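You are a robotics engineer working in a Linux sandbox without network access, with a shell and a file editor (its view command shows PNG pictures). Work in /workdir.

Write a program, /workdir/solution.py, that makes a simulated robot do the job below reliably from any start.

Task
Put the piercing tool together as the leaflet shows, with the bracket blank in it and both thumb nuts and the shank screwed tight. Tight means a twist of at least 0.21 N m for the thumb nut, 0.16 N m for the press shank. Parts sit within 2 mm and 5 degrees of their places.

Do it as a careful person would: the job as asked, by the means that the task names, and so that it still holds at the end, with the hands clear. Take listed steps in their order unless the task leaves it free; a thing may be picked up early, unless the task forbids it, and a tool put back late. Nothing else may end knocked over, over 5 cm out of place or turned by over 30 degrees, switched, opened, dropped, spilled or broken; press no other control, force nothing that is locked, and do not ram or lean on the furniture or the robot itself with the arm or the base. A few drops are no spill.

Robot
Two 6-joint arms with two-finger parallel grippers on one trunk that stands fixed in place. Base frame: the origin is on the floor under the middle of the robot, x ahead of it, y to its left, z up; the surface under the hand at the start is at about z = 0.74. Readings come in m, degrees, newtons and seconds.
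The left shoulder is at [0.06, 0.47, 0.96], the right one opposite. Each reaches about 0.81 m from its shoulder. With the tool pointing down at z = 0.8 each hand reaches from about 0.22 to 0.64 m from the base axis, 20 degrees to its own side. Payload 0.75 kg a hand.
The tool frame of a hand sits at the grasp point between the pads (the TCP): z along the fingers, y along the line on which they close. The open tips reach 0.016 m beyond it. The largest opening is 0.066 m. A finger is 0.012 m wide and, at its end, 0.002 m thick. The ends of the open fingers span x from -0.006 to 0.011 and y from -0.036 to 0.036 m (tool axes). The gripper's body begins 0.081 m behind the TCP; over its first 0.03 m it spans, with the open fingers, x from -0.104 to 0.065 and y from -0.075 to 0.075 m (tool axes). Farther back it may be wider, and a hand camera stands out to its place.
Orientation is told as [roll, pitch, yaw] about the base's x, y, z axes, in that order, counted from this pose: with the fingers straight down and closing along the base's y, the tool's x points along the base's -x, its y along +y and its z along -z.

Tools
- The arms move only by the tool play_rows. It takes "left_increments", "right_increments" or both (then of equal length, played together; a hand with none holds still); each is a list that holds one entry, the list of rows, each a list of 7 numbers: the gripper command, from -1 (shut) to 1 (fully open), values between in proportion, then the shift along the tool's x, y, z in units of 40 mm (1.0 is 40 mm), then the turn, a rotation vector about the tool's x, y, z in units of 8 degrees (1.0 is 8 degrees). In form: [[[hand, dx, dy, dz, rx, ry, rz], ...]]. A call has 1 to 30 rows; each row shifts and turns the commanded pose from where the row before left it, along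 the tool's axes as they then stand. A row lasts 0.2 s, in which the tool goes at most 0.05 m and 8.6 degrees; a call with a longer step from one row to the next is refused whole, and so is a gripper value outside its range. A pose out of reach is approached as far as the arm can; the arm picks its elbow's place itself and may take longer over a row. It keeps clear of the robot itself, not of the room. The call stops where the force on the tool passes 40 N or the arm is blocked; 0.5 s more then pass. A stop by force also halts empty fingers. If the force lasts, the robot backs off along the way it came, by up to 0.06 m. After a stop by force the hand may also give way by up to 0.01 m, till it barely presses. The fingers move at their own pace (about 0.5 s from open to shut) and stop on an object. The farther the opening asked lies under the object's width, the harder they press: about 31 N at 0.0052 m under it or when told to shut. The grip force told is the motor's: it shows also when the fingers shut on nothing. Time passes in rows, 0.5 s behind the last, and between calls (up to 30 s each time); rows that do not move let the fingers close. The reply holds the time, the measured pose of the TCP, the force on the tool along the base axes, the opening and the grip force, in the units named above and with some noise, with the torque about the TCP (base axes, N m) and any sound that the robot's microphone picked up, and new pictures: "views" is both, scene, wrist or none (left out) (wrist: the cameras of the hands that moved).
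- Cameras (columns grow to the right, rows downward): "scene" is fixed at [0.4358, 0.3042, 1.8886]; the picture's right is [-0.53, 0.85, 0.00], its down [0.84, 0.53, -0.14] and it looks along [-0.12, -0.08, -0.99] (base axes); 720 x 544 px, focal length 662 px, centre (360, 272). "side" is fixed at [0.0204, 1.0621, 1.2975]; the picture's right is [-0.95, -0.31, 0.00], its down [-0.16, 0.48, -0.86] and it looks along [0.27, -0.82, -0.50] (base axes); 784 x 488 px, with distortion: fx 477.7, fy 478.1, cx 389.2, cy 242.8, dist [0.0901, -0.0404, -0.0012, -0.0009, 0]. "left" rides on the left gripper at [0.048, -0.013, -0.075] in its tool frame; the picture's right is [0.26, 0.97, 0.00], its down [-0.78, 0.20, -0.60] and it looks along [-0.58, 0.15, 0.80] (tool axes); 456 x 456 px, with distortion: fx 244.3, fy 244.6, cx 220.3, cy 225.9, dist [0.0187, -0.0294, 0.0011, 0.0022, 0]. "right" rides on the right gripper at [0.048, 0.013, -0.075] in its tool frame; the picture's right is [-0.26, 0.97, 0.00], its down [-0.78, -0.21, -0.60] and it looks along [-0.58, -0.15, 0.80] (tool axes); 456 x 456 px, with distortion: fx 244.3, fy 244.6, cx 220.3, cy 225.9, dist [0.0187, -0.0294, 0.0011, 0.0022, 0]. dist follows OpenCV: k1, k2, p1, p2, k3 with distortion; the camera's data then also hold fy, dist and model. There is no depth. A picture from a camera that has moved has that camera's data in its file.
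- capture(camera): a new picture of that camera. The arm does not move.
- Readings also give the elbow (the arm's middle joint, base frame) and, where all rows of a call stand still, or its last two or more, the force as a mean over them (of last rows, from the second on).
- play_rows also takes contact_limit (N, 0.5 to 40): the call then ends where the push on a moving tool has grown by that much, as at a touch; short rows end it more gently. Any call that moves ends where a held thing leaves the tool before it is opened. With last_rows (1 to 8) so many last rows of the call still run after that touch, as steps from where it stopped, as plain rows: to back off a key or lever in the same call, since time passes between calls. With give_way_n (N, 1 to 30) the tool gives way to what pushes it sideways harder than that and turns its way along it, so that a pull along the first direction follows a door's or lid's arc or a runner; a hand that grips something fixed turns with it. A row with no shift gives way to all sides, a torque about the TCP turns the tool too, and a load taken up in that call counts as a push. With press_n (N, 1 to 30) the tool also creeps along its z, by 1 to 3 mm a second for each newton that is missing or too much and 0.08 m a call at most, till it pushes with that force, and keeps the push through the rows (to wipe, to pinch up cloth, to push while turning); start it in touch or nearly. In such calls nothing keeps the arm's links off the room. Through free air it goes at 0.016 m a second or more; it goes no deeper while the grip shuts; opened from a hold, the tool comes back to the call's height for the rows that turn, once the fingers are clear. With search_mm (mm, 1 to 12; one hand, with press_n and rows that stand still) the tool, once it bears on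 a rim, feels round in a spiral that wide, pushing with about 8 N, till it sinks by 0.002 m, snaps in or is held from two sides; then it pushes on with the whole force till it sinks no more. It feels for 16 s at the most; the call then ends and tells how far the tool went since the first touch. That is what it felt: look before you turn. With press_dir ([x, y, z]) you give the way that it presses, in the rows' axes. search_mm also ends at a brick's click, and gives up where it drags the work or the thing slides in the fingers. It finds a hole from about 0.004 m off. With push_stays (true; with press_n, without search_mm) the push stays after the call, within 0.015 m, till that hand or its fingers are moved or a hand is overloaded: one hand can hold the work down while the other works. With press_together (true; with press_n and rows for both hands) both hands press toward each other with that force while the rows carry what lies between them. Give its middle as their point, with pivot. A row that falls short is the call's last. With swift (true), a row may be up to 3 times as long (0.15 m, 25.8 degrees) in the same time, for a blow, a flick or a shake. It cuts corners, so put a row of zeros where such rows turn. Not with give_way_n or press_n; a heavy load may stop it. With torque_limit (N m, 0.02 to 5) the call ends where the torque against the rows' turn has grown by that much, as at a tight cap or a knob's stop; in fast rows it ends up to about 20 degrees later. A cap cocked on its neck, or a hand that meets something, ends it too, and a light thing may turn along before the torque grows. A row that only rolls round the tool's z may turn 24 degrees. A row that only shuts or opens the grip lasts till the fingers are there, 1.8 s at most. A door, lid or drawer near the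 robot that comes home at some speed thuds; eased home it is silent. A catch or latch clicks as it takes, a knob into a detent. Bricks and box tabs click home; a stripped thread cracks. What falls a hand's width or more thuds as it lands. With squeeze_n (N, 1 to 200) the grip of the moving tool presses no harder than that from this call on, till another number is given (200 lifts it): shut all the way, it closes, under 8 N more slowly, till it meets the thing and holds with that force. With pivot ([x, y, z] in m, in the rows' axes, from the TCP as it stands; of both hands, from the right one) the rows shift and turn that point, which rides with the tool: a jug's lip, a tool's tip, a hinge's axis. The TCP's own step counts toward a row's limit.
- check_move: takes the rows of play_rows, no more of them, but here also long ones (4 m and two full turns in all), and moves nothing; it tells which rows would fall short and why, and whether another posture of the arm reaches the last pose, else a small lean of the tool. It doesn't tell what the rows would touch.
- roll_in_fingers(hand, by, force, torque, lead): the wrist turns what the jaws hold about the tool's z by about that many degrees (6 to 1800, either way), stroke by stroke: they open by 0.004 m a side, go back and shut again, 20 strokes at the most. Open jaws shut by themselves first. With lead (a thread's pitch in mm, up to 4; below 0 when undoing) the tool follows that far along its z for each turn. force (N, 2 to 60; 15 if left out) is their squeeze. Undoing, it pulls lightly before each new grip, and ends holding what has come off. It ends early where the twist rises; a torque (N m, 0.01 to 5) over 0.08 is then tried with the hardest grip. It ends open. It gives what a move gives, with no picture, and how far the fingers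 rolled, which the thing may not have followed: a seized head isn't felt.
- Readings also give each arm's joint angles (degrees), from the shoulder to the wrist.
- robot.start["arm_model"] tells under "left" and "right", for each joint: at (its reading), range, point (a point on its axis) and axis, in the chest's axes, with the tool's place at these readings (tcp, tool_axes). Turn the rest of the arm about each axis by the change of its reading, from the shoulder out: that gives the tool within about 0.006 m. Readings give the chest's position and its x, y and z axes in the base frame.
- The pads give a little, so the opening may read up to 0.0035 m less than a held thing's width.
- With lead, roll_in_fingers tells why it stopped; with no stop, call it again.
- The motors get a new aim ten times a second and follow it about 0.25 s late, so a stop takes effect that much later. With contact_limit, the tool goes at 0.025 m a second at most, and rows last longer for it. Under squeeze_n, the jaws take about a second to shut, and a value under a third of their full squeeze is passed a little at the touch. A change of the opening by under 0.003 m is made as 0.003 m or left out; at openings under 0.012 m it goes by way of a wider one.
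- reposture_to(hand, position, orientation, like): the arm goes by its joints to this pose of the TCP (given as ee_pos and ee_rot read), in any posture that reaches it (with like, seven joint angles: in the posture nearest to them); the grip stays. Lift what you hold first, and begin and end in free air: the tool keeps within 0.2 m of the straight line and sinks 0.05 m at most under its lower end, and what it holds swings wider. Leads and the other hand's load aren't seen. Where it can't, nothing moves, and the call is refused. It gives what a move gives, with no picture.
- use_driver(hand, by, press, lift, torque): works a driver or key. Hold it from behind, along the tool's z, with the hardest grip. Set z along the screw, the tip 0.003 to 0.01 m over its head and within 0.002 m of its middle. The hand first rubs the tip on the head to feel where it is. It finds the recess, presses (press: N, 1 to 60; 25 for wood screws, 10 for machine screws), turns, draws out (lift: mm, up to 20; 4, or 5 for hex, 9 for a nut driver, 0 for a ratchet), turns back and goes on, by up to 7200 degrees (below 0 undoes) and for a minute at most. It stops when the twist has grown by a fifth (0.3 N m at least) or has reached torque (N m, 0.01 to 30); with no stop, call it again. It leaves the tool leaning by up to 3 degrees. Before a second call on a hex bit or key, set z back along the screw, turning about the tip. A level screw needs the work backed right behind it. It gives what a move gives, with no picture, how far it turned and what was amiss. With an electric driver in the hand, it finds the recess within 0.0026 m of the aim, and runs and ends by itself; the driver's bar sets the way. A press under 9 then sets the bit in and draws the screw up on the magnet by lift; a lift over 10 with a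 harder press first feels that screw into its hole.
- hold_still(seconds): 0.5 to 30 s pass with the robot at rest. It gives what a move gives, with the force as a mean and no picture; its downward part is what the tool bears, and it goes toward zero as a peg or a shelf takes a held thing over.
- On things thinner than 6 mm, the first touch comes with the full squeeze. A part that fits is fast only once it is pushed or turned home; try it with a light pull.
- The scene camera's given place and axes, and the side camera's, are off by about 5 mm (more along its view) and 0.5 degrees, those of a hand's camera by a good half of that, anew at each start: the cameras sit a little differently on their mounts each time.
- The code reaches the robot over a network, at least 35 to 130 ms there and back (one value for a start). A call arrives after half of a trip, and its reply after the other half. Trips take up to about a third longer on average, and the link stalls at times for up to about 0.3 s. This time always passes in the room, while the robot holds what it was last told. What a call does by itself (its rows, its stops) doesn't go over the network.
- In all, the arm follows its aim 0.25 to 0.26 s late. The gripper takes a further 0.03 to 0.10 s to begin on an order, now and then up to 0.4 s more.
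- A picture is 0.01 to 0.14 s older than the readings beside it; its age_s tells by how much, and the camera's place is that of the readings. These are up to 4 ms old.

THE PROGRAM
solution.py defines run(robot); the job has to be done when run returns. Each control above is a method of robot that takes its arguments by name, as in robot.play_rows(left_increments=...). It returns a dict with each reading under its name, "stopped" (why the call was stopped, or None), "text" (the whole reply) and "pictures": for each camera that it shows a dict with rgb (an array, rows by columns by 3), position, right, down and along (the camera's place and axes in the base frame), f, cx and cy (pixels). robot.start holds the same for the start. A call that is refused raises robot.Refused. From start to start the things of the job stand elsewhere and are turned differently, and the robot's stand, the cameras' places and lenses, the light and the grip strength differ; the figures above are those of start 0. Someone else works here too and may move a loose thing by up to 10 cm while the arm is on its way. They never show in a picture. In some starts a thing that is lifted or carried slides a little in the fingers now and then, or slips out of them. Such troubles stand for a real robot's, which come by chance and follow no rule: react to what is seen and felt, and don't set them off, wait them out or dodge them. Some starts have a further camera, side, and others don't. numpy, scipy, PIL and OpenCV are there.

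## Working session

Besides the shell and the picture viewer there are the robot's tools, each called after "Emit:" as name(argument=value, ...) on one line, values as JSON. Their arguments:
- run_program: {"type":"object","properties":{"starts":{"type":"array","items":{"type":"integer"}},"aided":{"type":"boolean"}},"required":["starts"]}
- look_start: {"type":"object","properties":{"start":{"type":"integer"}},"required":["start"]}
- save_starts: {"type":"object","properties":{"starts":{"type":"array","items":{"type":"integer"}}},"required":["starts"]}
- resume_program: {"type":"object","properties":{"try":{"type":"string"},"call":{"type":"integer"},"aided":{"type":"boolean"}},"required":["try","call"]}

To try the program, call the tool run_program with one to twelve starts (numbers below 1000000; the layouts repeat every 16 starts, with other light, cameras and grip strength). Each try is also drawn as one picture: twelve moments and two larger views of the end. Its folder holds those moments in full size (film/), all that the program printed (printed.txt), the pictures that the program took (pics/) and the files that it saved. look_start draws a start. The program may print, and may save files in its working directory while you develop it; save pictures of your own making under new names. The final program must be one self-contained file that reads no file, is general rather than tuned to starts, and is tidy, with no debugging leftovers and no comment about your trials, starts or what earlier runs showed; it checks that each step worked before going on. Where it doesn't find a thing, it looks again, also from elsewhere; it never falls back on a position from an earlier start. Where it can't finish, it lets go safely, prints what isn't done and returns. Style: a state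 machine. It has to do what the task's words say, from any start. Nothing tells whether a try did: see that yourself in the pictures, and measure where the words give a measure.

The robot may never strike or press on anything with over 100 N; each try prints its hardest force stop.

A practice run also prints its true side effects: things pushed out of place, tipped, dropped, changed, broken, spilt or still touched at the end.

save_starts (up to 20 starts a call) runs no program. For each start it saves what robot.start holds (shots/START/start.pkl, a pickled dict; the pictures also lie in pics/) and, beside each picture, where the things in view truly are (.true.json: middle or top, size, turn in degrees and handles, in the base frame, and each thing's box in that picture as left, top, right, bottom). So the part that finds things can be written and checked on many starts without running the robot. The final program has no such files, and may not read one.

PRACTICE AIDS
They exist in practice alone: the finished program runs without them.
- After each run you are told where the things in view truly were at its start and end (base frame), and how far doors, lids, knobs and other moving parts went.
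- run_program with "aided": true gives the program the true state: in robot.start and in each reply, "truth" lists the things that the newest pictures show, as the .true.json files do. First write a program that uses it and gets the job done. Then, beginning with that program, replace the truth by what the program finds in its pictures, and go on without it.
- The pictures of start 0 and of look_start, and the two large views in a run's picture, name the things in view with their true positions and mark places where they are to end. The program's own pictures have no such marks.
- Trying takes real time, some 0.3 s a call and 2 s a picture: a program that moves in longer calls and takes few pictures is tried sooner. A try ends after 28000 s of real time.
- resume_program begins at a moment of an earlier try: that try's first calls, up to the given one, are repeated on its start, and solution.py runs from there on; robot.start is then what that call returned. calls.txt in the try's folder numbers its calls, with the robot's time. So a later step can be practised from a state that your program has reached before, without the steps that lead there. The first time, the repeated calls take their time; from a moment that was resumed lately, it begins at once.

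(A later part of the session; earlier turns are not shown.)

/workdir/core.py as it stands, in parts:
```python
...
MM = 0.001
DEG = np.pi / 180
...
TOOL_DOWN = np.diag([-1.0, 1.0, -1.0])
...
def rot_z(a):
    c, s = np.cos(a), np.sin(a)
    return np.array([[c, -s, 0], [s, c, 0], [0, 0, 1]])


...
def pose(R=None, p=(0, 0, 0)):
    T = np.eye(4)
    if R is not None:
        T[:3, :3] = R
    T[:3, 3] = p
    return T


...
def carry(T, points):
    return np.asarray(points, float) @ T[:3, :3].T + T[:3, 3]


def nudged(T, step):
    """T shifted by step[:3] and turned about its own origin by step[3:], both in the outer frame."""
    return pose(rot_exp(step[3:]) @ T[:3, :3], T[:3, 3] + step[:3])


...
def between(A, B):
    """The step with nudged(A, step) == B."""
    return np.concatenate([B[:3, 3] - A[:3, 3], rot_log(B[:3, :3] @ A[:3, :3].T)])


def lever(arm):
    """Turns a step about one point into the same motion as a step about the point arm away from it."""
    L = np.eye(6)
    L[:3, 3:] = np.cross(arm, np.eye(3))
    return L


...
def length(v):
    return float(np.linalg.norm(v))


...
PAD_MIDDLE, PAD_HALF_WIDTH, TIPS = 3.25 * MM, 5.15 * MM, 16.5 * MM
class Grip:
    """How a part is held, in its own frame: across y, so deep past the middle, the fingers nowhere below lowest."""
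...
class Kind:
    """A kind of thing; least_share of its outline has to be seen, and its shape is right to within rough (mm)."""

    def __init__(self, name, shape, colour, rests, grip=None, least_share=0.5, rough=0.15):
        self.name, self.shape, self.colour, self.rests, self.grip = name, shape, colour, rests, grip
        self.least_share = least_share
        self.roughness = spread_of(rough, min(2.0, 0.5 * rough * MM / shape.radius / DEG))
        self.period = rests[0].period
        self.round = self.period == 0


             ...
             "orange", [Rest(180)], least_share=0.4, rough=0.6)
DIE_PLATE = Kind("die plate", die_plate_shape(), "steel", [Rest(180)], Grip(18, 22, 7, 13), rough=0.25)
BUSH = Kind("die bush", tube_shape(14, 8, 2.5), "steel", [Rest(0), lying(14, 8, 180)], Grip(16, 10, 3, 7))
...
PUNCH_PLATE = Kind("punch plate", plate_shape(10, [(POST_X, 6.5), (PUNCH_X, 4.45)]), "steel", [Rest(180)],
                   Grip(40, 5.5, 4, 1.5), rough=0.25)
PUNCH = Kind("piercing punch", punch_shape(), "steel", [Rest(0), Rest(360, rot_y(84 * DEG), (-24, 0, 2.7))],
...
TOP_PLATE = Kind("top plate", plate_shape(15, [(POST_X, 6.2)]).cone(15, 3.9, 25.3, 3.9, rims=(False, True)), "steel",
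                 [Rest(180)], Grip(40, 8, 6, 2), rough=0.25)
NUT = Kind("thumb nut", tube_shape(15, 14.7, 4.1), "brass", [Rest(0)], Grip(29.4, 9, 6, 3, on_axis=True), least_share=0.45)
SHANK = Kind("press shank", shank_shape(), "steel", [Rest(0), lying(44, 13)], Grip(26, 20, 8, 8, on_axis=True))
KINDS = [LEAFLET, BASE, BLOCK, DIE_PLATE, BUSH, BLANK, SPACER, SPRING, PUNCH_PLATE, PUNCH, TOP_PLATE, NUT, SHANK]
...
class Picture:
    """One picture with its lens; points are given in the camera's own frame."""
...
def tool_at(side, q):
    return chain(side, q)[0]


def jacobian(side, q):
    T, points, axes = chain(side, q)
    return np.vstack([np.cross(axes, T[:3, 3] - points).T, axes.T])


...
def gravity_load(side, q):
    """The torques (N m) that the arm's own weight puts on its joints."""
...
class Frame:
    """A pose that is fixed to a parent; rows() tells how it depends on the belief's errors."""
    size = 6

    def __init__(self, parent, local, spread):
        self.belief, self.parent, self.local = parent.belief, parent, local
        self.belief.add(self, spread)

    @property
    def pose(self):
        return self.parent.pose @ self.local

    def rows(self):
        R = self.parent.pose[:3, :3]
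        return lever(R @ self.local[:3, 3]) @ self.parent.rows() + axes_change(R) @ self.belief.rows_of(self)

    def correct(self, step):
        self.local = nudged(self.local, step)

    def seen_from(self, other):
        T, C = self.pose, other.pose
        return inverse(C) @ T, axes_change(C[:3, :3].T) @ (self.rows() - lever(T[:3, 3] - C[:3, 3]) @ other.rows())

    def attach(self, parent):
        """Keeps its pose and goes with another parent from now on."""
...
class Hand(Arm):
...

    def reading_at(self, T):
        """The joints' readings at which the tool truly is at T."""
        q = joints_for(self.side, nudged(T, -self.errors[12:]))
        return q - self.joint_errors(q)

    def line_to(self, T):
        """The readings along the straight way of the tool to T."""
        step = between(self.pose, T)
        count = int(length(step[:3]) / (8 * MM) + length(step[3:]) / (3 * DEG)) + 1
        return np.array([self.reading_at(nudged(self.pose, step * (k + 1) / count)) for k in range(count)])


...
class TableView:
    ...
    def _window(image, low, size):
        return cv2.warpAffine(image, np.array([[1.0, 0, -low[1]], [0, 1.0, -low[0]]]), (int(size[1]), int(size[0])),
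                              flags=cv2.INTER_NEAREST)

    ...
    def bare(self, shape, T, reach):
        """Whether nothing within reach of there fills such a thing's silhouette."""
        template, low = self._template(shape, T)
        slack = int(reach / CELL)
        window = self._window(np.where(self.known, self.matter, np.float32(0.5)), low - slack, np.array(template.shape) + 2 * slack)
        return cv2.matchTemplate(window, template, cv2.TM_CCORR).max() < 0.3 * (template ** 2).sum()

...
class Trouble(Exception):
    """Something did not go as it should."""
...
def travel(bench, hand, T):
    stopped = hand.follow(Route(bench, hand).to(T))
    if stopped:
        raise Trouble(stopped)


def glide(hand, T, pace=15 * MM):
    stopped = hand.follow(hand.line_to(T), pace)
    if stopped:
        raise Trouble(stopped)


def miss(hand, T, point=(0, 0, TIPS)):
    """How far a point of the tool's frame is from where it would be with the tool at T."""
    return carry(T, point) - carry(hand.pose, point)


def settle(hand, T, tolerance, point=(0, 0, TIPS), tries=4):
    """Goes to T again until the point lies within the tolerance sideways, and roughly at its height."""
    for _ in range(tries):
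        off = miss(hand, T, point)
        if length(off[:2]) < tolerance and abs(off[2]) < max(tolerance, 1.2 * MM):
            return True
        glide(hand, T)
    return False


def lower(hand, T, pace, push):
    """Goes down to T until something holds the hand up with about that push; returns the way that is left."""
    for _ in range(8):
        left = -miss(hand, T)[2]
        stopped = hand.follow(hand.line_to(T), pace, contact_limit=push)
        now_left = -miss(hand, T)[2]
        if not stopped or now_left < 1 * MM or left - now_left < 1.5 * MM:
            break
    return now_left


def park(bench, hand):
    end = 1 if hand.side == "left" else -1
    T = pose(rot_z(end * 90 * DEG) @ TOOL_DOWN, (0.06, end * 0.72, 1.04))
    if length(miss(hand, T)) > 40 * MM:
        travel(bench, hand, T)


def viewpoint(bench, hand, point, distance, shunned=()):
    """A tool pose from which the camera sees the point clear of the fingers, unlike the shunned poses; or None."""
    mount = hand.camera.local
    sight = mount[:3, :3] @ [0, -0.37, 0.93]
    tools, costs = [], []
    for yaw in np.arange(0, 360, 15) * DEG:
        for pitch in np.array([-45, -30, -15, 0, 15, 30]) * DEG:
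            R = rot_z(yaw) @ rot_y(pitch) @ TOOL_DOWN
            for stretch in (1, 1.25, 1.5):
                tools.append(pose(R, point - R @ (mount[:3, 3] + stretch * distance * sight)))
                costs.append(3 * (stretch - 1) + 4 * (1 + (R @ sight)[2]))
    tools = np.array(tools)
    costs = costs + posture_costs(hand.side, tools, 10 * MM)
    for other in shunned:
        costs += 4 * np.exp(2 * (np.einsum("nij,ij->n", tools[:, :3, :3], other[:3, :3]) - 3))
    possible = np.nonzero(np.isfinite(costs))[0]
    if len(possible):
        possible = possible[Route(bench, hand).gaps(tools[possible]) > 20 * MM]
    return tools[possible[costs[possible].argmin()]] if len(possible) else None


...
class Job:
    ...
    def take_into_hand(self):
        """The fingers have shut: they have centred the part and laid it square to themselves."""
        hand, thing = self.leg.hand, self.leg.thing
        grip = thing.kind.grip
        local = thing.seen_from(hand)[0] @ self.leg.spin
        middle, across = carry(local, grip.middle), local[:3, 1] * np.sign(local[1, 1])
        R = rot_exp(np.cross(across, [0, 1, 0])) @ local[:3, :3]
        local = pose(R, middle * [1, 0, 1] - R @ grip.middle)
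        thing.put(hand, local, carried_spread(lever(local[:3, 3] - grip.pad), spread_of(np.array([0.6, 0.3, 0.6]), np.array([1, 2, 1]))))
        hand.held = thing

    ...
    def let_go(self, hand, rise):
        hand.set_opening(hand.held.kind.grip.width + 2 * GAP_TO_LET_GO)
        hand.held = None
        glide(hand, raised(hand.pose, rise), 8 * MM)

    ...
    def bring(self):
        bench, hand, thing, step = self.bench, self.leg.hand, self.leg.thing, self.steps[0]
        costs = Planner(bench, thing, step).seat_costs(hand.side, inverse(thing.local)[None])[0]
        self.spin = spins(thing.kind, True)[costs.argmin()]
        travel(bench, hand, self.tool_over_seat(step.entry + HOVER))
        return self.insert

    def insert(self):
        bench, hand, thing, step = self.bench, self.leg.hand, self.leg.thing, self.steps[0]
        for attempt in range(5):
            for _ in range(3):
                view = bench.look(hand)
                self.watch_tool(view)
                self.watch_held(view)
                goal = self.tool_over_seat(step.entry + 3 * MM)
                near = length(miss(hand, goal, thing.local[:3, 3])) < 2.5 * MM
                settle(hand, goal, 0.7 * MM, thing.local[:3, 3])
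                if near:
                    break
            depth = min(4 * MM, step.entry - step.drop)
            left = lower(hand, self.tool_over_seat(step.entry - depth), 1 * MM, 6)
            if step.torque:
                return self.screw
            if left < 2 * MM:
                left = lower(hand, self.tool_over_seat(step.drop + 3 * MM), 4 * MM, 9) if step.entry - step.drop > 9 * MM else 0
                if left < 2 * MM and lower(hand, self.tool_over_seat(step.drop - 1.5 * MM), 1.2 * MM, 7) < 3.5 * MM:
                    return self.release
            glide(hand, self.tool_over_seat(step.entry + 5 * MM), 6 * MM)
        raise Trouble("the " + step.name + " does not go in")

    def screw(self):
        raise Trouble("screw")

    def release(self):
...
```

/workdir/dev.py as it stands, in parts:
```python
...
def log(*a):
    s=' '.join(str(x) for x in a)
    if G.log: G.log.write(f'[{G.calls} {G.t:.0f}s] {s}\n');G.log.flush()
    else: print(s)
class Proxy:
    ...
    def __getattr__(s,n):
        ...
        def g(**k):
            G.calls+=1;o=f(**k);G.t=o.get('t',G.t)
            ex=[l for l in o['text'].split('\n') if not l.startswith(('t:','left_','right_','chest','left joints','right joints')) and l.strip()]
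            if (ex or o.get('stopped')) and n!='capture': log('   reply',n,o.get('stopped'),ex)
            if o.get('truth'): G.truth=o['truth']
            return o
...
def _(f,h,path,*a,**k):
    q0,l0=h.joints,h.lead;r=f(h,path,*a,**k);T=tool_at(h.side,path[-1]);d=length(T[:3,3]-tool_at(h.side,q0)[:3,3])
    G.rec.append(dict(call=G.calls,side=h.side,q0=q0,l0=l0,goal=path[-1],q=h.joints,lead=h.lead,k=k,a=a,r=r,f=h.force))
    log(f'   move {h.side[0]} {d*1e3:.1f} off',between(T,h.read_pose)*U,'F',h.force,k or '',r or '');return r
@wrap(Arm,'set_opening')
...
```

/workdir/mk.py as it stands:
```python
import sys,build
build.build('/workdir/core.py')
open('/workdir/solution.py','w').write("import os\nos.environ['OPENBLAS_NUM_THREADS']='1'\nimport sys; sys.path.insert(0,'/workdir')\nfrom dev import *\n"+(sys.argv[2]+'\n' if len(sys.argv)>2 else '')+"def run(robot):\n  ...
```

```bash
cd /workdir && cat > src/s45_arm.py <<'E'
# ------------------------------------------------------------------ driving an arm

WIDEST = 66 * MM
ROW_SHIFT, ROW_TURN, ROWS_PER_CALL = 40 * MM, 8 * DEG, 30
SAG = np.array([0, 0.16, 0.14, 0.5, 0.5, 0]) * DEG  # for each N m of load
PLAY, PLAY_UNDER_LOAD = np.array([[0.27, 0.22, 0.2, 0, 0, 0], [0, 0.07, 0.09, 0, 0, 0]]) * DEG
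LEARNING = np.array([0.7, 0.7, 0.7, 0.35, 0.35, 0.35])
UNMOVED = np.array([0.04, 0.04, 0.05, 0, 0, 0]) * DEG


class Arm:
    """Moves one arm, in the terms of its own readings, and makes up for the sag and the play of its joints.

    A joint follows its aim only once that leads it by the joint's play. What the joints are off beyond that is
    learnt as bias. The commanded pose is kept count of, since rows only tell how it is to change.
    """

    def __init__(self, robot, side):
        self.robot, self.side = robot, side
        self.grip, self.payload = 1.0, 0.0
        self.bias, self.heading = np.zeros(6), np.zeros(6)
        self.note(robot.start)
        self.aim, self.aim_known = self.joints, False

    def note(self, reply):
        side = self.side
        mirror = -1 if side == "left" else 1
        q = np.radians(reply[side + "_joint angles"])[[0, 1, 3, 4, 5, 6]] * [mirror, 1, 1, mirror, 1, mirror]
        told = pose(Rotation.from_euler("xyz", reply[side + "_ee_rot"], degrees=True).as_matrix() @ TOOL_DOWN,
                    reply[side + "_ee_pos"])
        weights = np.array([8, 8, 8, 1, 1, 1])
        J = jacobian(side, q) * weights[:, None]
        self.joints = q + np.linalg.solve(J.T @ J + np.eye(6), J.T @ (weights * between(tool_at(side, q), told)))
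        self.opening = reply[side + "_opening"]
        self.force = np.array(reply[side + "_contact_force"], float)
        self.reply = reply

    def _aim_for(self, q, heading):
        load = gravity_load(self.side, q) - 1.3 * self.payload * jacobian(self.side, q)[2]
        return q - SAG * load - self.bias + heading * (PLAY + PLAY_UNDER_LOAD * np.abs(load))

    def guess_aim(self):
        """For after a call that has moved the commanded pose by itself."""
        self.aim, self.aim_known = self._aim_for(self.joints, 0), False

    def reset_aim(self):
        """Commands the present aim outright; for free air."""
        T = tool_at(self.side, self.aim)
        self.note(self.robot.reposture_to(
            hand=self.side, position=T[:3, 3].tolist(), like=self.reply[self.side + "_joint angles"],
            orientation=Rotation.from_matrix(T[:3, :3] @ TOOL_DOWN).as_euler("xyz", degrees=True).tolist()))
        self.bias, self.aim_known = np.zeros(6), True

    def _timed(self, path, pace):
        """One point of path for each row: at most pace apart, and closer at both ends."""
        path = np.vstack([self.joints, path])
        poses = [tool_at(self.side, q) for q in path]
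        steps = np.array([between(A, B) for A, B in zip(poses, poses[1:])])
        spans = np.max([np.linalg.norm(steps[:, :3], axis=1), np.linalg.norm(steps[:, 3:], axis=1) * pace / (7.5 * DEG),
                        np.abs(np.diff(path, axis=0)).max(1) * pace / (9 * DEG)], 0)
        along = np.concatenate([[0], np.cumsum(spans + 1e-9)])
        for count in range(1, 400):
            sizes = np.minimum(np.minimum(np.arange(count) + 1, count - np.arange(count)) * 12 * MM, pace)
            if sizes.sum() >= along[-1]:
                break
        marks = np.cumsum(sizes) * along[-1] / sizes.sum()
        return np.stack([np.interp(marks, along, joint) for joint in path.T], 1)

    def _rows_along(self, path):
        """For each row: the row, the aim that it leads to and the joints that are then due."""
        rows, last, due, self.heading = [], self.aim, self.joints, np.zeros(6)
        for q in path:
            moves = np.abs(q - due) >= UNMOVED
            self.heading = np.where(moves, np.sign(q - due), self.heading)
            due = np.where(moves, q, due)
            aim = self._aim_for(due, self.heading)
            step = between(tool_at(self.side, last), tool_at(self.side, aim))
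            count = int(max(length(step[:3]) / (1.2 * ROW_SHIFT), length(step[3:]) / (1.05 * ROW_TURN))) + 1
            aims = np.linspace(last, aim, count + 1)
            for start, end in zip(aims, aims[1:]):
                A = tool_at(self.side, start)
                step = between(A, tool_at(self.side, end))
                row = np.concatenate([[self.grip], step[:3] @ A[:3, :3] / ROW_SHIFT, step[3:] @ A[:3, :3] / ROW_TURN])
                rows.append((row.tolist(), end, due))
            last = aim
        return rows

    def play(self, rows, **options):
        self.note(self.robot.play_rows(**{self.side + "_increments": [rows]}, **options))
        return self.reply["stopped"]

    def follow(self, path, pace=36 * MM, **options):
        """Passes along the joints of path; returns why it was stopped, or None."""
        plan = self._rows_along(self._timed(path, pace))
        for first in range(0, len(plan), ROWS_PER_CALL):
            rows, aims, dues = zip(*plan[first:first + ROWS_PER_CALL])
            stopped = self.play(list(rows), **options)
            if stopped and "contact_limit" in options:
                self.aim, self.aim_known = aims[np.linalg.norm(dues - self.joints, axis=1).argmin()], False
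                return stopped
            if stopped or "out of reach" in self.reply["text"] or np.abs(self.joints - dues[-1]).max() > 8 * DEG:
                self.guess_aim()
                return stopped or "the " + self.side + " arm fell short"
            self.aim = aims[-1]
        self.bias += LEARNING * (self.joints - dues[-1])
        return None

    def set_opening(self, opening, **options):
        self.grip = float(np.clip(2 * opening / WIDEST - 1, -1, 1))
        self.rest(**options)

    def rest(self, rows=1, **options):
        return self.play([[self.grip] + [0.0] * 6] * rows, **options)

    def capture(self):
        """A picture from the hand's camera, taken once the arm has come to rest."""
        for _ in range(4):
            before = tool_at(self.side, self.joints)
            self.rest(views="wrist")
            if length(between(before, tool_at(self.side, self.joints))[:3]) < 1.5 * MM:
                break
        return Picture(self.reply["pictures"][self.side])


E
python - <<'E'
import re
def sub(f,a,b,n=1):
    s=open(f).read();assert s.count(a)>=1,(f,a);open(f,'w').write(s.replace(a,b) if n==0 else s.replace(a,b,n))
open('/workdir/ed.py','w').write('''def sub(f,a,b,n=1):
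    import glob
    f=glob.glob('/workdir/src/'+f+'*.py')[0] if f[0]=='s' and f[1].isdigit() else f
    s=open(f).read();assert s.count(a)>=1,(f,a);assert n==0 or s.count(a)==1,('many',f,a);open(f,'w').write(s.replace(a,b))
def between_marks(f,a,b,new):
    import glob
    f=glob.glob('/workdir/src/'+f+'*.py')[0] if f[0]=='s' and f[1].isdigit() else f
    s=open(f).read();i=s.index(a);j=s.index(b,i+1) if b else len(s);open(f,'w').write(s[:i]+new+s[j:])
''')
from ed import *
between_marks('s47','    def line_to(self, T):',None,'''    def line_to(self, T, point):
        """The readings along the straight way of the tool to T, where the point of its frame has to be right."""
        step = between(self.pose, T)
        if length(step[:3]) < 14 * MM and length(step[3:]) < 4 * DEG:
            return [self._short_step(step, point)]
        count = int(length(step[:3]) / (8 * MM) + length(step[3:]) / (3 * DEG)) + 1
        return [self.reading_at(nudged(self.pose, step * (k + 1) / count)) for k in range(count)]

    def _short_step(self, step, point):
        """Leaves a big joint at rest, above all one that would have to turn back, where a slight lean makes up for it."""
        scale = lever(self.pose[:3, :3] @ point) / np.array([[0.2 * MM] * 2 + [0.9 * MM] + [0.5 * DEG] * 2 + [0.2 * DEG]]).T
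        J, wanted, rivals = scale @ jacobian(self.side, self.true_joints), scale @ step, []
        for used in np.ndindex(2, 2, 2):
            used = np.array(used + (1, 1, 1))
            change = used * np.linalg.solve((J * used).T @ (J * used) + np.eye(6) / (20 * DEG) ** 2, (J * used).T @ wanted)
            cost = length(J @ change - wanted) ** 2 + 0.4 * used.sum() + 1.5 * (change * self.heading < 0)[:3].sum()
            rivals.append((cost, self.joints + change))
        return min(rivals, key=lambda rival: rival[0])[1]


''')
between_marks('s70','def glide(','def viewpoint(','''def glide(hand, T, pace=15 * MM):
    stopped = hand.follow(hand.line_to(T, hand.business_end), pace)
    if stopped:
        raise Trouble(stopped)


def miss(hand, T):
    """How far the hand's business end is from where it would be with the tool at T."""
    return carry(T, hand.business_end) - carry(hand.pose, hand.business_end)


def settle(hand, T, tolerance, slack=1.5 * MM, tries=5):
    """Goes to T again until the hand is within the tolerance sideways and within the slack of its height."""
    for _ in range(tries):
        off = miss(hand, T)
        if length(off[:2]) < tolerance and abs(off[2]) < slack and length(between(hand.pose, T)[3:]) < 1.5 * DEG:
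            return True
        glide(hand, T)
    return False


def lower(hand, T, pace, push):
    """Goes down to T until something holds the hand up with about that push; returns the way that is left."""
    free, left = hand.force[2], -miss(hand, T)[2]
    for _ in range(8):
        stopped = hand.follow(hand.line_to(T, hand.business_end), pace, contact_limit=push)
        before, left = left, -miss(hand, T)[2]
        if left < 1.2 * MM or before - left < 1 * MM and (stopped or hand.force[2] > free + push + 3):
            break
    return left


def park(bench, hand):
    end = 1 if hand.side == "left" else -1
    T = pose(rot_z(end * 90 * DEG) @ TOOL_DOWN, (0.06, end * 0.72, 1.04))
    if length(miss(hand, T)) > 40 * MM:
        travel(bench, hand, T)
    if not hand.aim_known:
        hand.reset_aim()


''')
sub('s47','''    def reading_at(self, T):''','''    @property
    def business_end(self):
        """The point of the tool's frame that meets things first: the foot of what it holds, or the fingertips."""
        return self.held.local[:3, 3] if self.held else np.array([PAD_MIDDLE, 0, TIPS])

    def hold(self, thing):
        self.held, self.payload = thing, thing.kind.weight if thing else 0.0

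    def reading_at(self, T):''')
sub('s27','''least_share of its outline has to be seen, and its shape is right to within rough (mm)."""

    def __init__(self, name, shape, colour, rests, grip=None, least_share=0.5, rough=0.15):''','''least_share of its outline has to be seen, and its shape is right to within rough (mm)."""

    def __init__(self, name, shape, colour, rests, grip=None, weight=0.0, least_share=0.5, rough=0.15):''')
sub('s27','self.least_share = least_share','self.weight, self.least_share = weight, least_share')
sub('s27','Grip(18, 22, 7, 13), rough','Grip(18, 22, 7, 13), weight=7, rough')
sub('s27','Grip(40, 5.5, 4, 1.5), rough','Grip(40, 5.5, 4, 1.5), weight=6, rough')
sub('s27','Grip(40, 8, 6, 2), rough','Grip(40, 8, 6, 2), weight=3.5, rough')
sub('s27','Grip(26, 20, 8, 8, on_axis=True))','Grip(26, 20, 8, 8, on_axis=True), weight=1.6)')
sub('s80','hand.held = thing','hand.hold(thing)')
sub('s80','hand.held = None','hand.hold(None)')
sub('s80','''                near = length(miss(hand, goal, thing.local[:3, 3])) < 2.5 * MM
                settle(hand, goal, 0.7 * MM, thing.local[:3, 3])''','''                near = length(miss(hand, goal)[:2]) < 2.5 * MM and length(miss(hand, goal)) < 5 * MM
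                settle(hand, goal, 0.6 * MM, 2 * MM)''')
sub('s50','''        window = self._window(np.where(self.known, self.matter, np.float32(0.5)),''','''        matter = np.maximum(self.matter, self.colours["orange"])
        window = self._window(np.where(self.known, matter, np.float32(0.5)),''')
sub('/workdir/dev.py','q0,l0=h.joints,h.lead;','q0=h.joints;')
sub('/workdir/dev.py','l0=l0,goal=path[-1],q=h.joints,lead=h.lead,','goal=path[-1],q=h.joints,aim=h.aim,bias=h.bias.copy(),heading=h.heading,')
sub('/workdir/dev.py',"'F',h.force,k or '',r or '')","'F',h.force,'b',h.bias/DEG,*k.values(),r[:18] if r else '')")
sub('/workdir/dev.py',"if (ex or o.get('stopped')) and n!='capture': log('   reply',n,o.get('stopped'),ex)","ex=[l for l in ex if 'as much as was asked' not in l]\n            if ex and n!='capture': log('   reply',n,ex)")
E
python mk.py ""
```

```text
(no output)
```

```bash
cd /workdir && python - <<'E'
from ed import *
sub('s80','''        raise Trouble("screw")
''','''        bench, hand, thing, step = self.bench, self.leg.hand, self.leg.thing, self.steps[0]
        for _ in range(4):
            hand.note(bench.robot.roll_in_fingers(hand=hand.side, by=720, force=20, torque=0.3, lead=1.25))
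            hand.guess_aim()
        raise Trouble("screw")
''')
E
python mk.py ""
```

```text
(no output)
```

Emit:
run_program(starts=[0,1,4,7])

```text
start 0: the program ran to its end; ended at 300 s after 145 calls; force stops 0; side effects: none; picture: runs/010_start0/film.png
truly, at the start (base frame, m): die plate middle [0.278, 0.358, 0.759], turned -97.0 degrees; bracket blank middle [0.284, 0.63, 0.75], turned 57.0 degrees; punch plate middle [0.507, 0.517, 0.745], turned 135.0 degrees; top plate middle [0.487, -0.025, 0.753], turned 98.0 degrees; die bush middle [0.469, 0.119, 0.747], turned 13.0 degrees; brass spacer middle [0.205, 0.263, 0.75], turned -64.0 degrees; die spring middle [0.226, 0.194, 0.759], turned -12.0 degrees; piercing punch middle [0.392, -0.214, 0.745], turned -134.0 degrees; die bush middle [0.378, 0.321, 0.747], turned 148.0 degrees; brass spacer middle [0.458, 0.281, 0.75], turned 44.0 degrees; die spring middle [0.215, 0.401, 0.759], turned -71.0 degrees; piercing punch middle [0.327, -0.165, 0.745], turned 175.0 degrees; thumb nut middle [0.301, -0.044, 0.747], turned 138.0 degrees; thumb nut middle [0.294, -0.249, 0.747], turned -115.0 degrees; press shank middle [0.284, 0.074, 0.753], turned 13.0 degrees; leaflet middle [0.613, 0.202, 0.883], turned -89.0 degrees
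truly, at the end (base frame, m): die plate middle [0.385, 0.155, 0.777], turned 90.0 degrees; bracket blank middle [0.385, 0.155, 0.782], turned -90.0 degrees; punch plate middle [0.507, 0.517, 0.745], turned 135.0 degrees; top plate middle [0.487, -0.025, 0.753], turned 98.0 degrees; die bush middle [0.384, 0.196, 0.765], turned 45.0 degrees; brass spacer middle [0.205, 0.263, 0.75], turned -64.0 degrees; die spring middle [0.226, 0.194, 0.759], turned -12.0 degrees; piercing punch middle [0.392, -0.214, 0.745], turned -134.0 degrees; die bush middle [0.386, 0.113, 0.765], turned 28.0 degrees; brass spacer middle [0.458, 0.281, 0.75], turned 44.0 degrees; die spring middle [0.215, 0.401, 0.759], turned -71.0 degrees; piercing punch middle [0.327, -0.165, 0.745], turned 175.0 degrees; thumb nut middle [0.301, -0.044, 0.747], turned 138.0 degrees; thumb nut middle [0.294, -0.249, 0.747], turned -115.0 degrees; press shank middle [0.284, 0.074, 0.753], turned 13.0 degrees; leaflet middle [0.613, 0.202, 0.883], turned -89.0 degrees
EXC Trouble('stopped in row 3 (left hand): the held thing left the tool; the commanded pose is now the measured one') File "/workdir/core.py", line 1666, in glide
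end release bracket blank calls 145 t 300 cpu 21

start 1: the program ran to its end; ended at 134 s after 44 calls; force stops 0; side effects: none; picture: runs/010_start1/film.png
truly, at the start (base frame, m): die plate middle [0.242, 0.328, 0.759], turned 105.0 degrees; bracket blank middle [0.329, 0.532, 0.75], turned -178.0 degrees; punch plate middle [0.419, 0.331, 0.745], turned 14.0 degrees; top plate middle [0.486, -0.192, 0.753], turned 74.0 degrees; die bush middle [0.309, 0.42, 0.747], turned -71.0 degrees; brass spacer middle [0.496, 0.05, 0.75], turned 54.0 degrees; die spring middle [0.474, 0.148, 0.759], turned -61.0 degrees; piercing punch middle [0.254, -0.095, 0.745], turned -31.0 degrees; die bush middle [0.472, 0.429, 0.747], turned -152.0 degrees; brass spacer middle [0.277, 0.173, 0.75], turned 153.0 degrees; die spring middle [0.206, 0.114, 0.759], turned 156.0 degrees; piercing punch middle [0.353, -0.292, 0.745], turned -91.0 degrees; thumb nut middle [0.322, 0.021, 0.747], turned 81.0 degrees; thumb nut middle [0.309, -0.061, 0.747], turned -85.0 degrees; press shank middle [0.388, -0.163, 0.753], turned -101.0 degrees; leaflet middle [0.614, 0.139, 0.883], turned -89.0 degrees
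truly, at the end (base frame, m): die plate middle [0.238, 0.172, 0.759], turned 82.0 degrees; bracket blank middle [0.329, 0.532, 0.75], turned -178.0 degrees; punch plate middle [0.419, 0.331, 0.745], turned 14.0 degrees; top plate middle [0.486, -0.192, 0.753], turned 74.0 degrees; die bush middle [0.309, 0.42, 0.747], turned -71.0 degrees; brass spacer middle [0.496, 0.05, 0.75], turned 54.0 degrees; die spring middle [0.474, 0.148, 0.759], turned -61.0 degrees; piercing punch middle [0.254, -0.095, 0.745], turned -31.0 degrees; die bush middle [0.472, 0.429, 0.747], turned -152.0 degrees; brass spacer middle [0.194, 0.175, 0.75], turned -151.0 degrees; die spring middle [0.197, 0.114, 0.76], turned 155.0 degrees; piercing punch middle [0.353, -0.292, 0.745], turned -91.0 degrees; thumb nut middle [0.322, 0.021, 0.747], turned 81.0 degrees; thumb nut middle [0.309, -0.061, 0.747], turned -85.0 degrees; press shank middle [0.388, -0.163, 0.753], turned -101.0 degrees; leaflet middle [0.614, 0.139, 0.883], turned -89.0 degrees
EXC Trouble('stopped in row 13 (left hand): the held thing left the tool; the commanded pose is now the measured one') File "/workdir/core.py", line 1660, in travel
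end bring die plate calls 44 t 134 cpu 13

start 4: the program ran to its end; ended at 319 s after 160 calls; force stops 0; side effects: none; picture: runs/010_start4/film.png
truly, at the start (base frame, m): die plate middle [0.368, 0.408, 0.759], turned -60.0 degrees; bracket blank middle [0.429, 0.62, 0.75], turned -165.0 degrees; punch plate middle [0.526, 0.524, 0.745], turned -90.0 degrees; top plate middle [0.582, -0.186, 0.753], turned 45.0 degrees; die bush middle [0.372, 0.192, 0.747], turned -133.0 degrees; brass spacer middle [0.339, 0.113, 0.75], turned -133.0 degrees; die spring middle [0.611, 0.393, 0.759], turned -169.0 degrees; piercing punch middle [0.451, -0.14, 0.745], turned -29.0 degrees; die bush middle [0.413, 0.061, 0.747], turned 177.0 degrees; brass spacer middle [0.389, 0.249, 0.75], turned -92.0 degrees; die spring middle [0.298, 0.552, 0.759], turned 152.0 degrees; piercing punch middle [0.431, -0.016, 0.745], turned -50.0 degrees; thumb nut middle [0.369, -0.01, 0.747], turned 167.0 degrees; thumb nut middle [0.585, 0.098, 0.747], turned -44.0 degrees; press shank middle [0.336, -0.147, 0.753], turned 72.0 degrees; leaflet middle [0.719, 0.311, 0.883], turned -90.0 degrees
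truly, at the end (base frame, m): die plate middle [0.484, 0.205, 0.777], turned -90.0 degrees; bracket blank middle [0.484, 0.206, 0.782], turned -90.0 degrees; punch plate middle [0.526, 0.524, 0.745], turned -90.0 degrees; top plate middle [0.582, -0.186, 0.753], turned 45.0 degrees; die bush middle [0.485, 0.163, 0.765], turned 137.0 degrees; brass spacer middle [0.485, 0.121, 0.768], turned -42.0 degrees; die spring middle [0.611, 0.393, 0.759], turned -169.0 degrees; piercing punch middle [0.451, -0.14, 0.745], turned -29.0 degrees; die bush middle [0.485, 0.246, 0.765], turned -93.0 degrees; brass spacer middle [0.389, 0.249, 0.75], turned -92.0 degrees; die spring middle [0.298, 0.552, 0.759], turned 152.0 degrees; piercing punch middle [0.431, -0.016, 0.745], turned -50.0 degrees; thumb nut middle [0.369, -0.01, 0.747], turned 167.0 degrees; thumb nut middle [0.585, 0.098, 0.747], turned -44.0 degrees; press shank middle [0.336, -0.147, 0.753], turned 72.0 degrees
EXC Trouble('no way to get the brass spacer on the left') File "/workdir/core.py", line 1818, in choose
end choose brass spacer on the left calls 160 t 319 cpu 21

start 7: the program ran to its end; ended at 703 s after 385 calls; force stops 1, the hardest at 40 N; side effects: ds holder is still touched; picture: runs/010_start7/film.png
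truly, at the start (base frame, m): die plate middle [0.459, 0.454, 0.759], turned 13.0 degrees; bracket blank middle [0.471, 0.624, 0.75], turned -68.0 degrees; punch plate middle [0.687, 0.543, 0.745], turned -115.0 degrees; top plate middle [0.691, -0.191, 0.753], turned 74.0 degrees; die bush middle [0.284, 0.478, 0.747], turned 89.0 degrees; brass spacer middle [0.419, 0.211, 0.75], turned -65.0 degrees; die spring middle [0.579, 0.224, 0.759], turned -134.0 degrees; piercing punch middle [0.32, 0.121, 0.745], turned 70.0 degrees; die bush middle [0.615, 0.374, 0.747], turned 108.0 degrees; brass spacer middle [0.357, 0.281, 0.75], turned -25.0 degrees; die spring middle [0.58, 0.141, 0.759], turned 148.0 degrees; piercing punch middle [0.593, 0.073, 0.745], turned 126.0 degrees; thumb nut middle [0.473, -0.198, 0.747], turned 80.0 degrees; thumb nut middle [0.308, 0.019, 0.747], turned -99.0 degrees; press shank middle [0.383, 0.082, 0.753], turned 74.0 degrees; leaflet middle [0.719, 0.147, 0.883], turned -91.0 degrees
truly, at the end (base frame, m): die plate middle [0.485, 0.155, 0.777], turned 90.0 degrees; bracket blank middle [0.485, 0.155, 0.782], turned -90.0 degrees; punch plate middle [0.664, 0.543, 0.746], turned -115.0 degrees; top plate middle [0.691, -0.191, 0.753], turned 74.0 degrees; die bush middle [0.484, 0.197, 0.765], turned 179.0 degrees; brass spacer middle [0.485, 0.238, 0.768], turned 24.0 degrees; die spring middle [0.485, 0.07, 0.797], turned -112.0 degrees; piercing punch middle [0.32, 0.121, 0.745], turned 70.0 degrees; die bush middle [0.484, 0.114, 0.765], turned -95.0 degrees; brass spacer middle [0.485, 0.071, 0.768], turned 126.0 degrees; die spring middle [0.485, 0.238, 0.797], turned -106.0 degrees; piercing punch middle [0.593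, 0.073, 0.745], turned 126.0 degrees; thumb nut middle [0.473, -0.198, 0.747], turned 80.0 degrees; thumb nut middle [0.308, 0.019, 0.747], turned -99.0 degrees; press shank middle [0.383, 0.082, 0.753], turned 74.0 degrees; leaflet middle [0.719, 0.147, 0.883], turned -91.0 degrees
EXC Trouble('stopped in row 4 (left hand): the force on the tool passed its limit at 40 N (the readings are from after the stop); the commanded pose is now the measured one') File "/workdir/core.py", line 1660, in travel
end bring punch plate calls 385 t 703 cpu 33
```

```bash
cd /workdir && grep -v "see.* base True" runs/010_start0/log.txt | sed -n '/STATE choose die bush on the left/,$p' | cut -c1-170 | head -120
```

```text
[90 214s] STATE choose die bush on the left cpu 17
[91 220s]    move l 707.9 off [-0.6  3.2  0.6  0.1  0.1  0.3] F [0.5 2.3 1.4] b [ 0.1  0.2 -0.1  0.   0.   0. ] 
[92 220s]    survey92 0.3s +  - 
[92 220s]    plan die bush(471,122) 0.1s left lean 6 cost 2.3 stop None
[92 220s] STATE pick die bush on the left cpu 17
[93 222s]    grip l 66.0 -> 65.7 0.0 
[95 230s]    move l 764.7 off [-3.5 -1.9  1.7  0.3 -0.1 -0.7] F [-4.6  4.   1.3] b [-0.2 -0.   0.1  0.1  0.1  0. ] 
[96 231s]    see96 die bush True 0.82 n171 d1.6 [-0.7  1.8 -0.5  0.3  0.1  0. ]
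[96 231s]    see96 top plate True 0.59 n448 d0.4 [-0.5  0.  -0.  -0.   0.  -0.4]
[97 232s]    grip l 25.0 -> 24.6 0.1 
[98 234s]    move l 28.0 off [ 1.   2.2  0.8 -0.2  0.1  0.7] F [ 0.8 -1.7  1. ] b [ 0.  -0.2  0.4  0.  -0.  -0. ] 
[99 234s]    move l 2.6 off [-0.1  1.3 -1.2  0.1  0.3  0.1] F [-2.1  2.1  0.8] b [ 0.1 -0.2  0.4 -0.   0.   0. ] 
[100 236s]    move l 18.8 off [ 0.  -0.5  0.6  0.   0.1  0. ] F [-3.7  3.8  0.5] b [ 0.1 -0.1  0.3 -0.   0.1 -0. ] 7 
[101 237s]    see101 die bush True 0.87 n236 d3.1 [ 0.2  0.6 -2.3  0.4  0.1 -0. ]
[102 238s]    move l 3.0 off [ 0.7 -1.3  1.4 -0.4 -0.2 -0. ] F [-0.2 -0.4  1.5] b [ 0.1 -0.2  0.3 -0.1  0.   0. ] 
[103 239s]    move l 2.0 off [ 0.7 -0.3  0.  -0.1 -0.2 -0.1] F [-0.7  0.5  1.4] b [ 0.1 -0.2  0.3 -0.1 -0.   0.1] 
[104 240s]    grip l 0.0 -> 14.7 30.9 
[104 240s] STATE lift die bush on the left cpu 18
[105 241s]    move l 30.0 off [-0.3 -0.3 -1.5 -0.1  0.2 -0.1] F [-0.5  0.6 -2.4] b [ 0.1 -0.1  0.2 -0.1 -0.1  0.1] 
[106 242s]    see106 die bush True 0.85 n157 d1.2 [-0.6  0.4  1.1 -0.3  0.1 -0. ]
[106 242s] STATE bring die bush on the left cpu 18
[107 245s]    move l 115.2 off [ 0.5  0.8  0.7  0.1 -0.3  0.3] F [ 2.  -0.9  0.8] b [ 0.1 -0.2  0.3 -0.  -0.1 -0. ] 
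[107 245s] STATE insert die bush on the left cpu 18
[108 246s]    see108 die plate True 0.81 n1723 d5.0 [-0.4  0.2  0.4 -0.   0.6 -0. ]
[108 246s]    see108 die bush True 0.70 n157 d0.6 [ 0.   0.1  0.2  0.3 -0.1  0. ]
[109 247s]    move l 4.4 off [ 0.4  0.5 -0.1  0.1 -0.1 -0. ] F [-0.7  1.4  1.5] b [ 0.1 -0.2  0.3  0.1 -0.1 -0.1] 
[110 247s]    move l 0.7 off [-0.6  0.5 -0.8  0.1  0.1 -0. ] F [-2.8  2.2  0. ] b [ 0.1 -0.2  0.4  0.1 -0.1 -0.1] 
[111 248s]    move l 1.1 off [ 0.2 -0.6  0.2 -0.1 -0.   0. ] F [-0.1  0.9  0.3] b [ 0.1 -0.2  0.3  0.1 -0.1 -0.1] 
[112 249s]    move l 0.6 off [ 0.9 -0.8  0.3 -0.3 -0.2  0.1] F [ 0.5 -0.6 -0.6] b [ 0.1 -0.2  0.3  0.  -0.2 -0.1] 
[113 250s]    move l 1.2 off [ 0.3 -0.2  0.2 -0.  -0.1 -0. ] F [ 0.2  0.1 -1.2] b [ 0.1 -0.2  0.3  0.  -0.3 -0.1] 
[114 252s]    move l 7.5 off [-0.3  0.2 -0.1  0.   0.1  0.2] F [ 0.9 -0.3  2. ] b [ 0.1 -0.2  0.3  0.  -0.2 -0.1] 6 
[115 254s]    move l 2.9 off [-1.9  1.1  1.1  0.3  0.6  0.2] F [-0.1  0.3 -1.2] b [ 0.1 -0.2  0.3  0.  -0.2 -0.1] 7 stopped in row 3 (
[115 254s] STATE release die bush on the left cpu 18
[116 255s]    grip l 21.0 -> 20.7 0.2 
[117 256s]    move l 18.0 off [-1.2  1.4  2.3  0.1 -0.   0. ] F [ 0.  -0.2 -3.2] b [ 0.1 -0.5  0.6  0.1 -0.2 -0.1] 
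[117 256s] STATE check die bush on the left cpu 19
[118 258s]    move l 48.2 off [-0.3 -0.7  1.5 -0.1  0.3 -0.4] F [-3.3  3.8  1.1] b [ 0.1 -0.6  0.4 -0.1  0.   0.1] 
[119 259s]    see119 die plate True 0.82 n1407 d4.4 [-0.8  0.1  0.2  0.1  0.3  0.4]
[119 259s]    see119 die bush True 0.78 n94 d1.2 [-0.5 -0.5 -0.9 -0.8 -3.2 -0. ]
[119 259s] STATE choose bracket blank cpu 19
[120 265s]    move l 640.4 off [-2.1  3.9  0.1 -0.2  0.   0.1] F [0.2 2.6 1.5] b [ 0.4  0.1 -0.2 -0.   0.1  0.2] 
[122 266s]    survey122 0.3s +  - 
[122 266s]    plan blank(284,626,58) 0.0s left lean 6 cost 2.2 stop None
[122 266s] STATE pick bracket blank cpu 19
[123 268s]    grip l 66.0 -> 66.0 0.1 
[124 271s]    move l 331.9 off [-2.5  0.8 -0.3  0.1  0.  -0.2] F [0.7 1.  1. ] b [ 0.3 -0.1  0.3  0.  -0.1  0.2] 
[125 272s]    see125 bracket blank True 0.91 n663 d2.1 [-4.3  7.1  1.2  0.1  0.2 -0.6]
[126 273s]    grip l 20.5 -> 20.1 0.1 
[127 274s]    move l 24.0 off [-0.3 -0.8 -0.8 -0.3  0.4  0.1] F [1.4 0.1 1.5] b [0.2 0.1 0.2 0.  0.1 0.1] 
[128 276s]    move l 19.5 off [ 0.4 -0.2  1.2 -0.   0.1  0.2] F [1.3 0.9 1.6] b [ 0.2 -0.1  0.1  0.   0.2 -0. ] 7 
[129 277s]    move l 1.3 off [-0.  -0.  -0.8 -0.  -0.   0. ] F [-0.6 -0.1  1.4] b [0.2 0.  0.1 0.  0.1 0. ] 7 
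[130 278s]    see130 bracket blank True 0.89 n822 d0.9 [-0.2  0.3  0.4 -0.1  0.1  0. ]
[131 279s]    grip l 0.0 -> 10.2 30.7 
[131 279s] STATE lift bracket blank cpu 20
[132 281s]    move l 30.0 off [ 1.  -0.   0.  -0.1 -0.2 -0.3] F [-0.8 -0.1 -3. ] b [ 0.2  0.1  0.  -0.1  0.1  0.2] 
[133 282s]    see133 bracket blank True 0.92 n595 d0.2 [-0.  -0.1  0.1  0.1  0.2 -0.1]
[133 282s] STATE bring bracket blank cpu 20
[134 288s]    move l 489.0 off [-0.8 -0.3  1.6 -0.1 -0.  -0.2] F [ 1.  -0.6  1.3] b [ 0.1 -0.1  0.1 -0.1  0.1  0.3] 
[134 288s] STATE insert bracket blank cpu 20
[135 289s]    see135 die plate True 0.86 n848 d4.6 [-0.5 -0.2  0.4 -0.3  0.1  0.5]
[135 289s]    see135 bracket blank True 0.83 n597 d0.3 [ 0.  -0.  -0.2 -0.1 -0.2  0. ]
[136 290s]    move l 6.2 off [-0.1  1.  -0.5  0.2  0.1  0.2] F [-1.8  0.9  0.9] b [ 0.2 -0.1  0.2 -0.1  0.1  0.2] 
[137 291s]    move l 1.3 off [ 0.8 -0.1 -0.6 -0.  -0.3  0.2] F [-1.8  3.3  0.6] b [ 0.1 -0.1  0.2  0.   0.   0.1] 
[138 292s]    move l 1.0 off [ 1.4 -2.   1.3 -0.4 -0.2  0.4] F [-0.4  1.2 -0.1] b [ 0.2 -0.  -0.1 -0.   0.  -0. ] 
[139 292s]    move l 2.6 off [-0.2 -0.3 -0.3 -0.1 -0.   0.1] F [-0.6  0.2  2.2] b [ 0.1 -0.  -0.1 -0.1 -0.  -0.1] 
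[140 293s]    see140 die plate True 0.85 n845 d3.9 [-0.4 -0.1  0.4 -0.1  0.   0.4]
[140 293s]    see140 bracket blank True 0.82 n601 d0.2 [ 0.  -0.1 -0.2 -0.   0.   0. ]
[141 296s]    move l 6.7 off [-1.5  0.8 -0.9 -0.   0.2 -0.1] F [ 0.8 -1.   1.3] b [ 0.1 -0.1  0.2 -0.1 -0.  -0. ] 6 
[142 297s]    move l 6.9 off [-0.2  0.2 -0.8  0.1  0.1 -0.2] F [-0.5  1.9  0.9] b [ 0.1  0.   0.2 -0.1 -0.   0. ] 9 
[143 298s]    move l 3.7 off [-0.2  0.5  0.4  0.1  0.1 -0.1] F [-2.5  3.   3.8] b [ 0.1 -0.   0.2 -0.1  0.   0.1] 7 
[143 298s] STATE release bracket blank cpu 21
[144 299s]    grip l 16.5 -> 18.0 4.7 
[145 300s]    reply play_rows ['stopped in row 3 (left hand): the held thing left the tool; the commanded pose is now the measured one']
[145 300s]    move l 26.0 off [ 0.6 -0.8 -8.7 -0.2 -0.3  0.2] F [-0.4  0.7 -2.3] b [ 0.1 -0.   0.2 -0.1  0.   0.1] stopped in row 3 (
[145 300s] EXC Traceback (most recent call last):
  File "/workdir/dev.py", line 109, in go
    state=job.advance(state) if hasattr(job,'advance') else state()
                                                            ~~~~~^^
  File "/workdir/core.py", line 1959, in release
    self.let_go(hand, step.entry + HOVER)
    ~~~~~~~~~~~^^^^^^^^^^^^^^^^^^^^^^^^^^
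  File "/workdir/core.py", line 1886, in let_go
    glide(hand, raised(hand.pose, rise), 8 * MM)
    ~~~~~^^^^^^^^^^^^^^^^^^^^^^^^^^^^^^^^^^^^^^^
  File "/workdir/core.py", line 1666, in glide
    raise Trouble(stopped)
core.Trouble: stopped in row 3 (left hand): the held thing left the tool; the commanded pose is now the measured one
```

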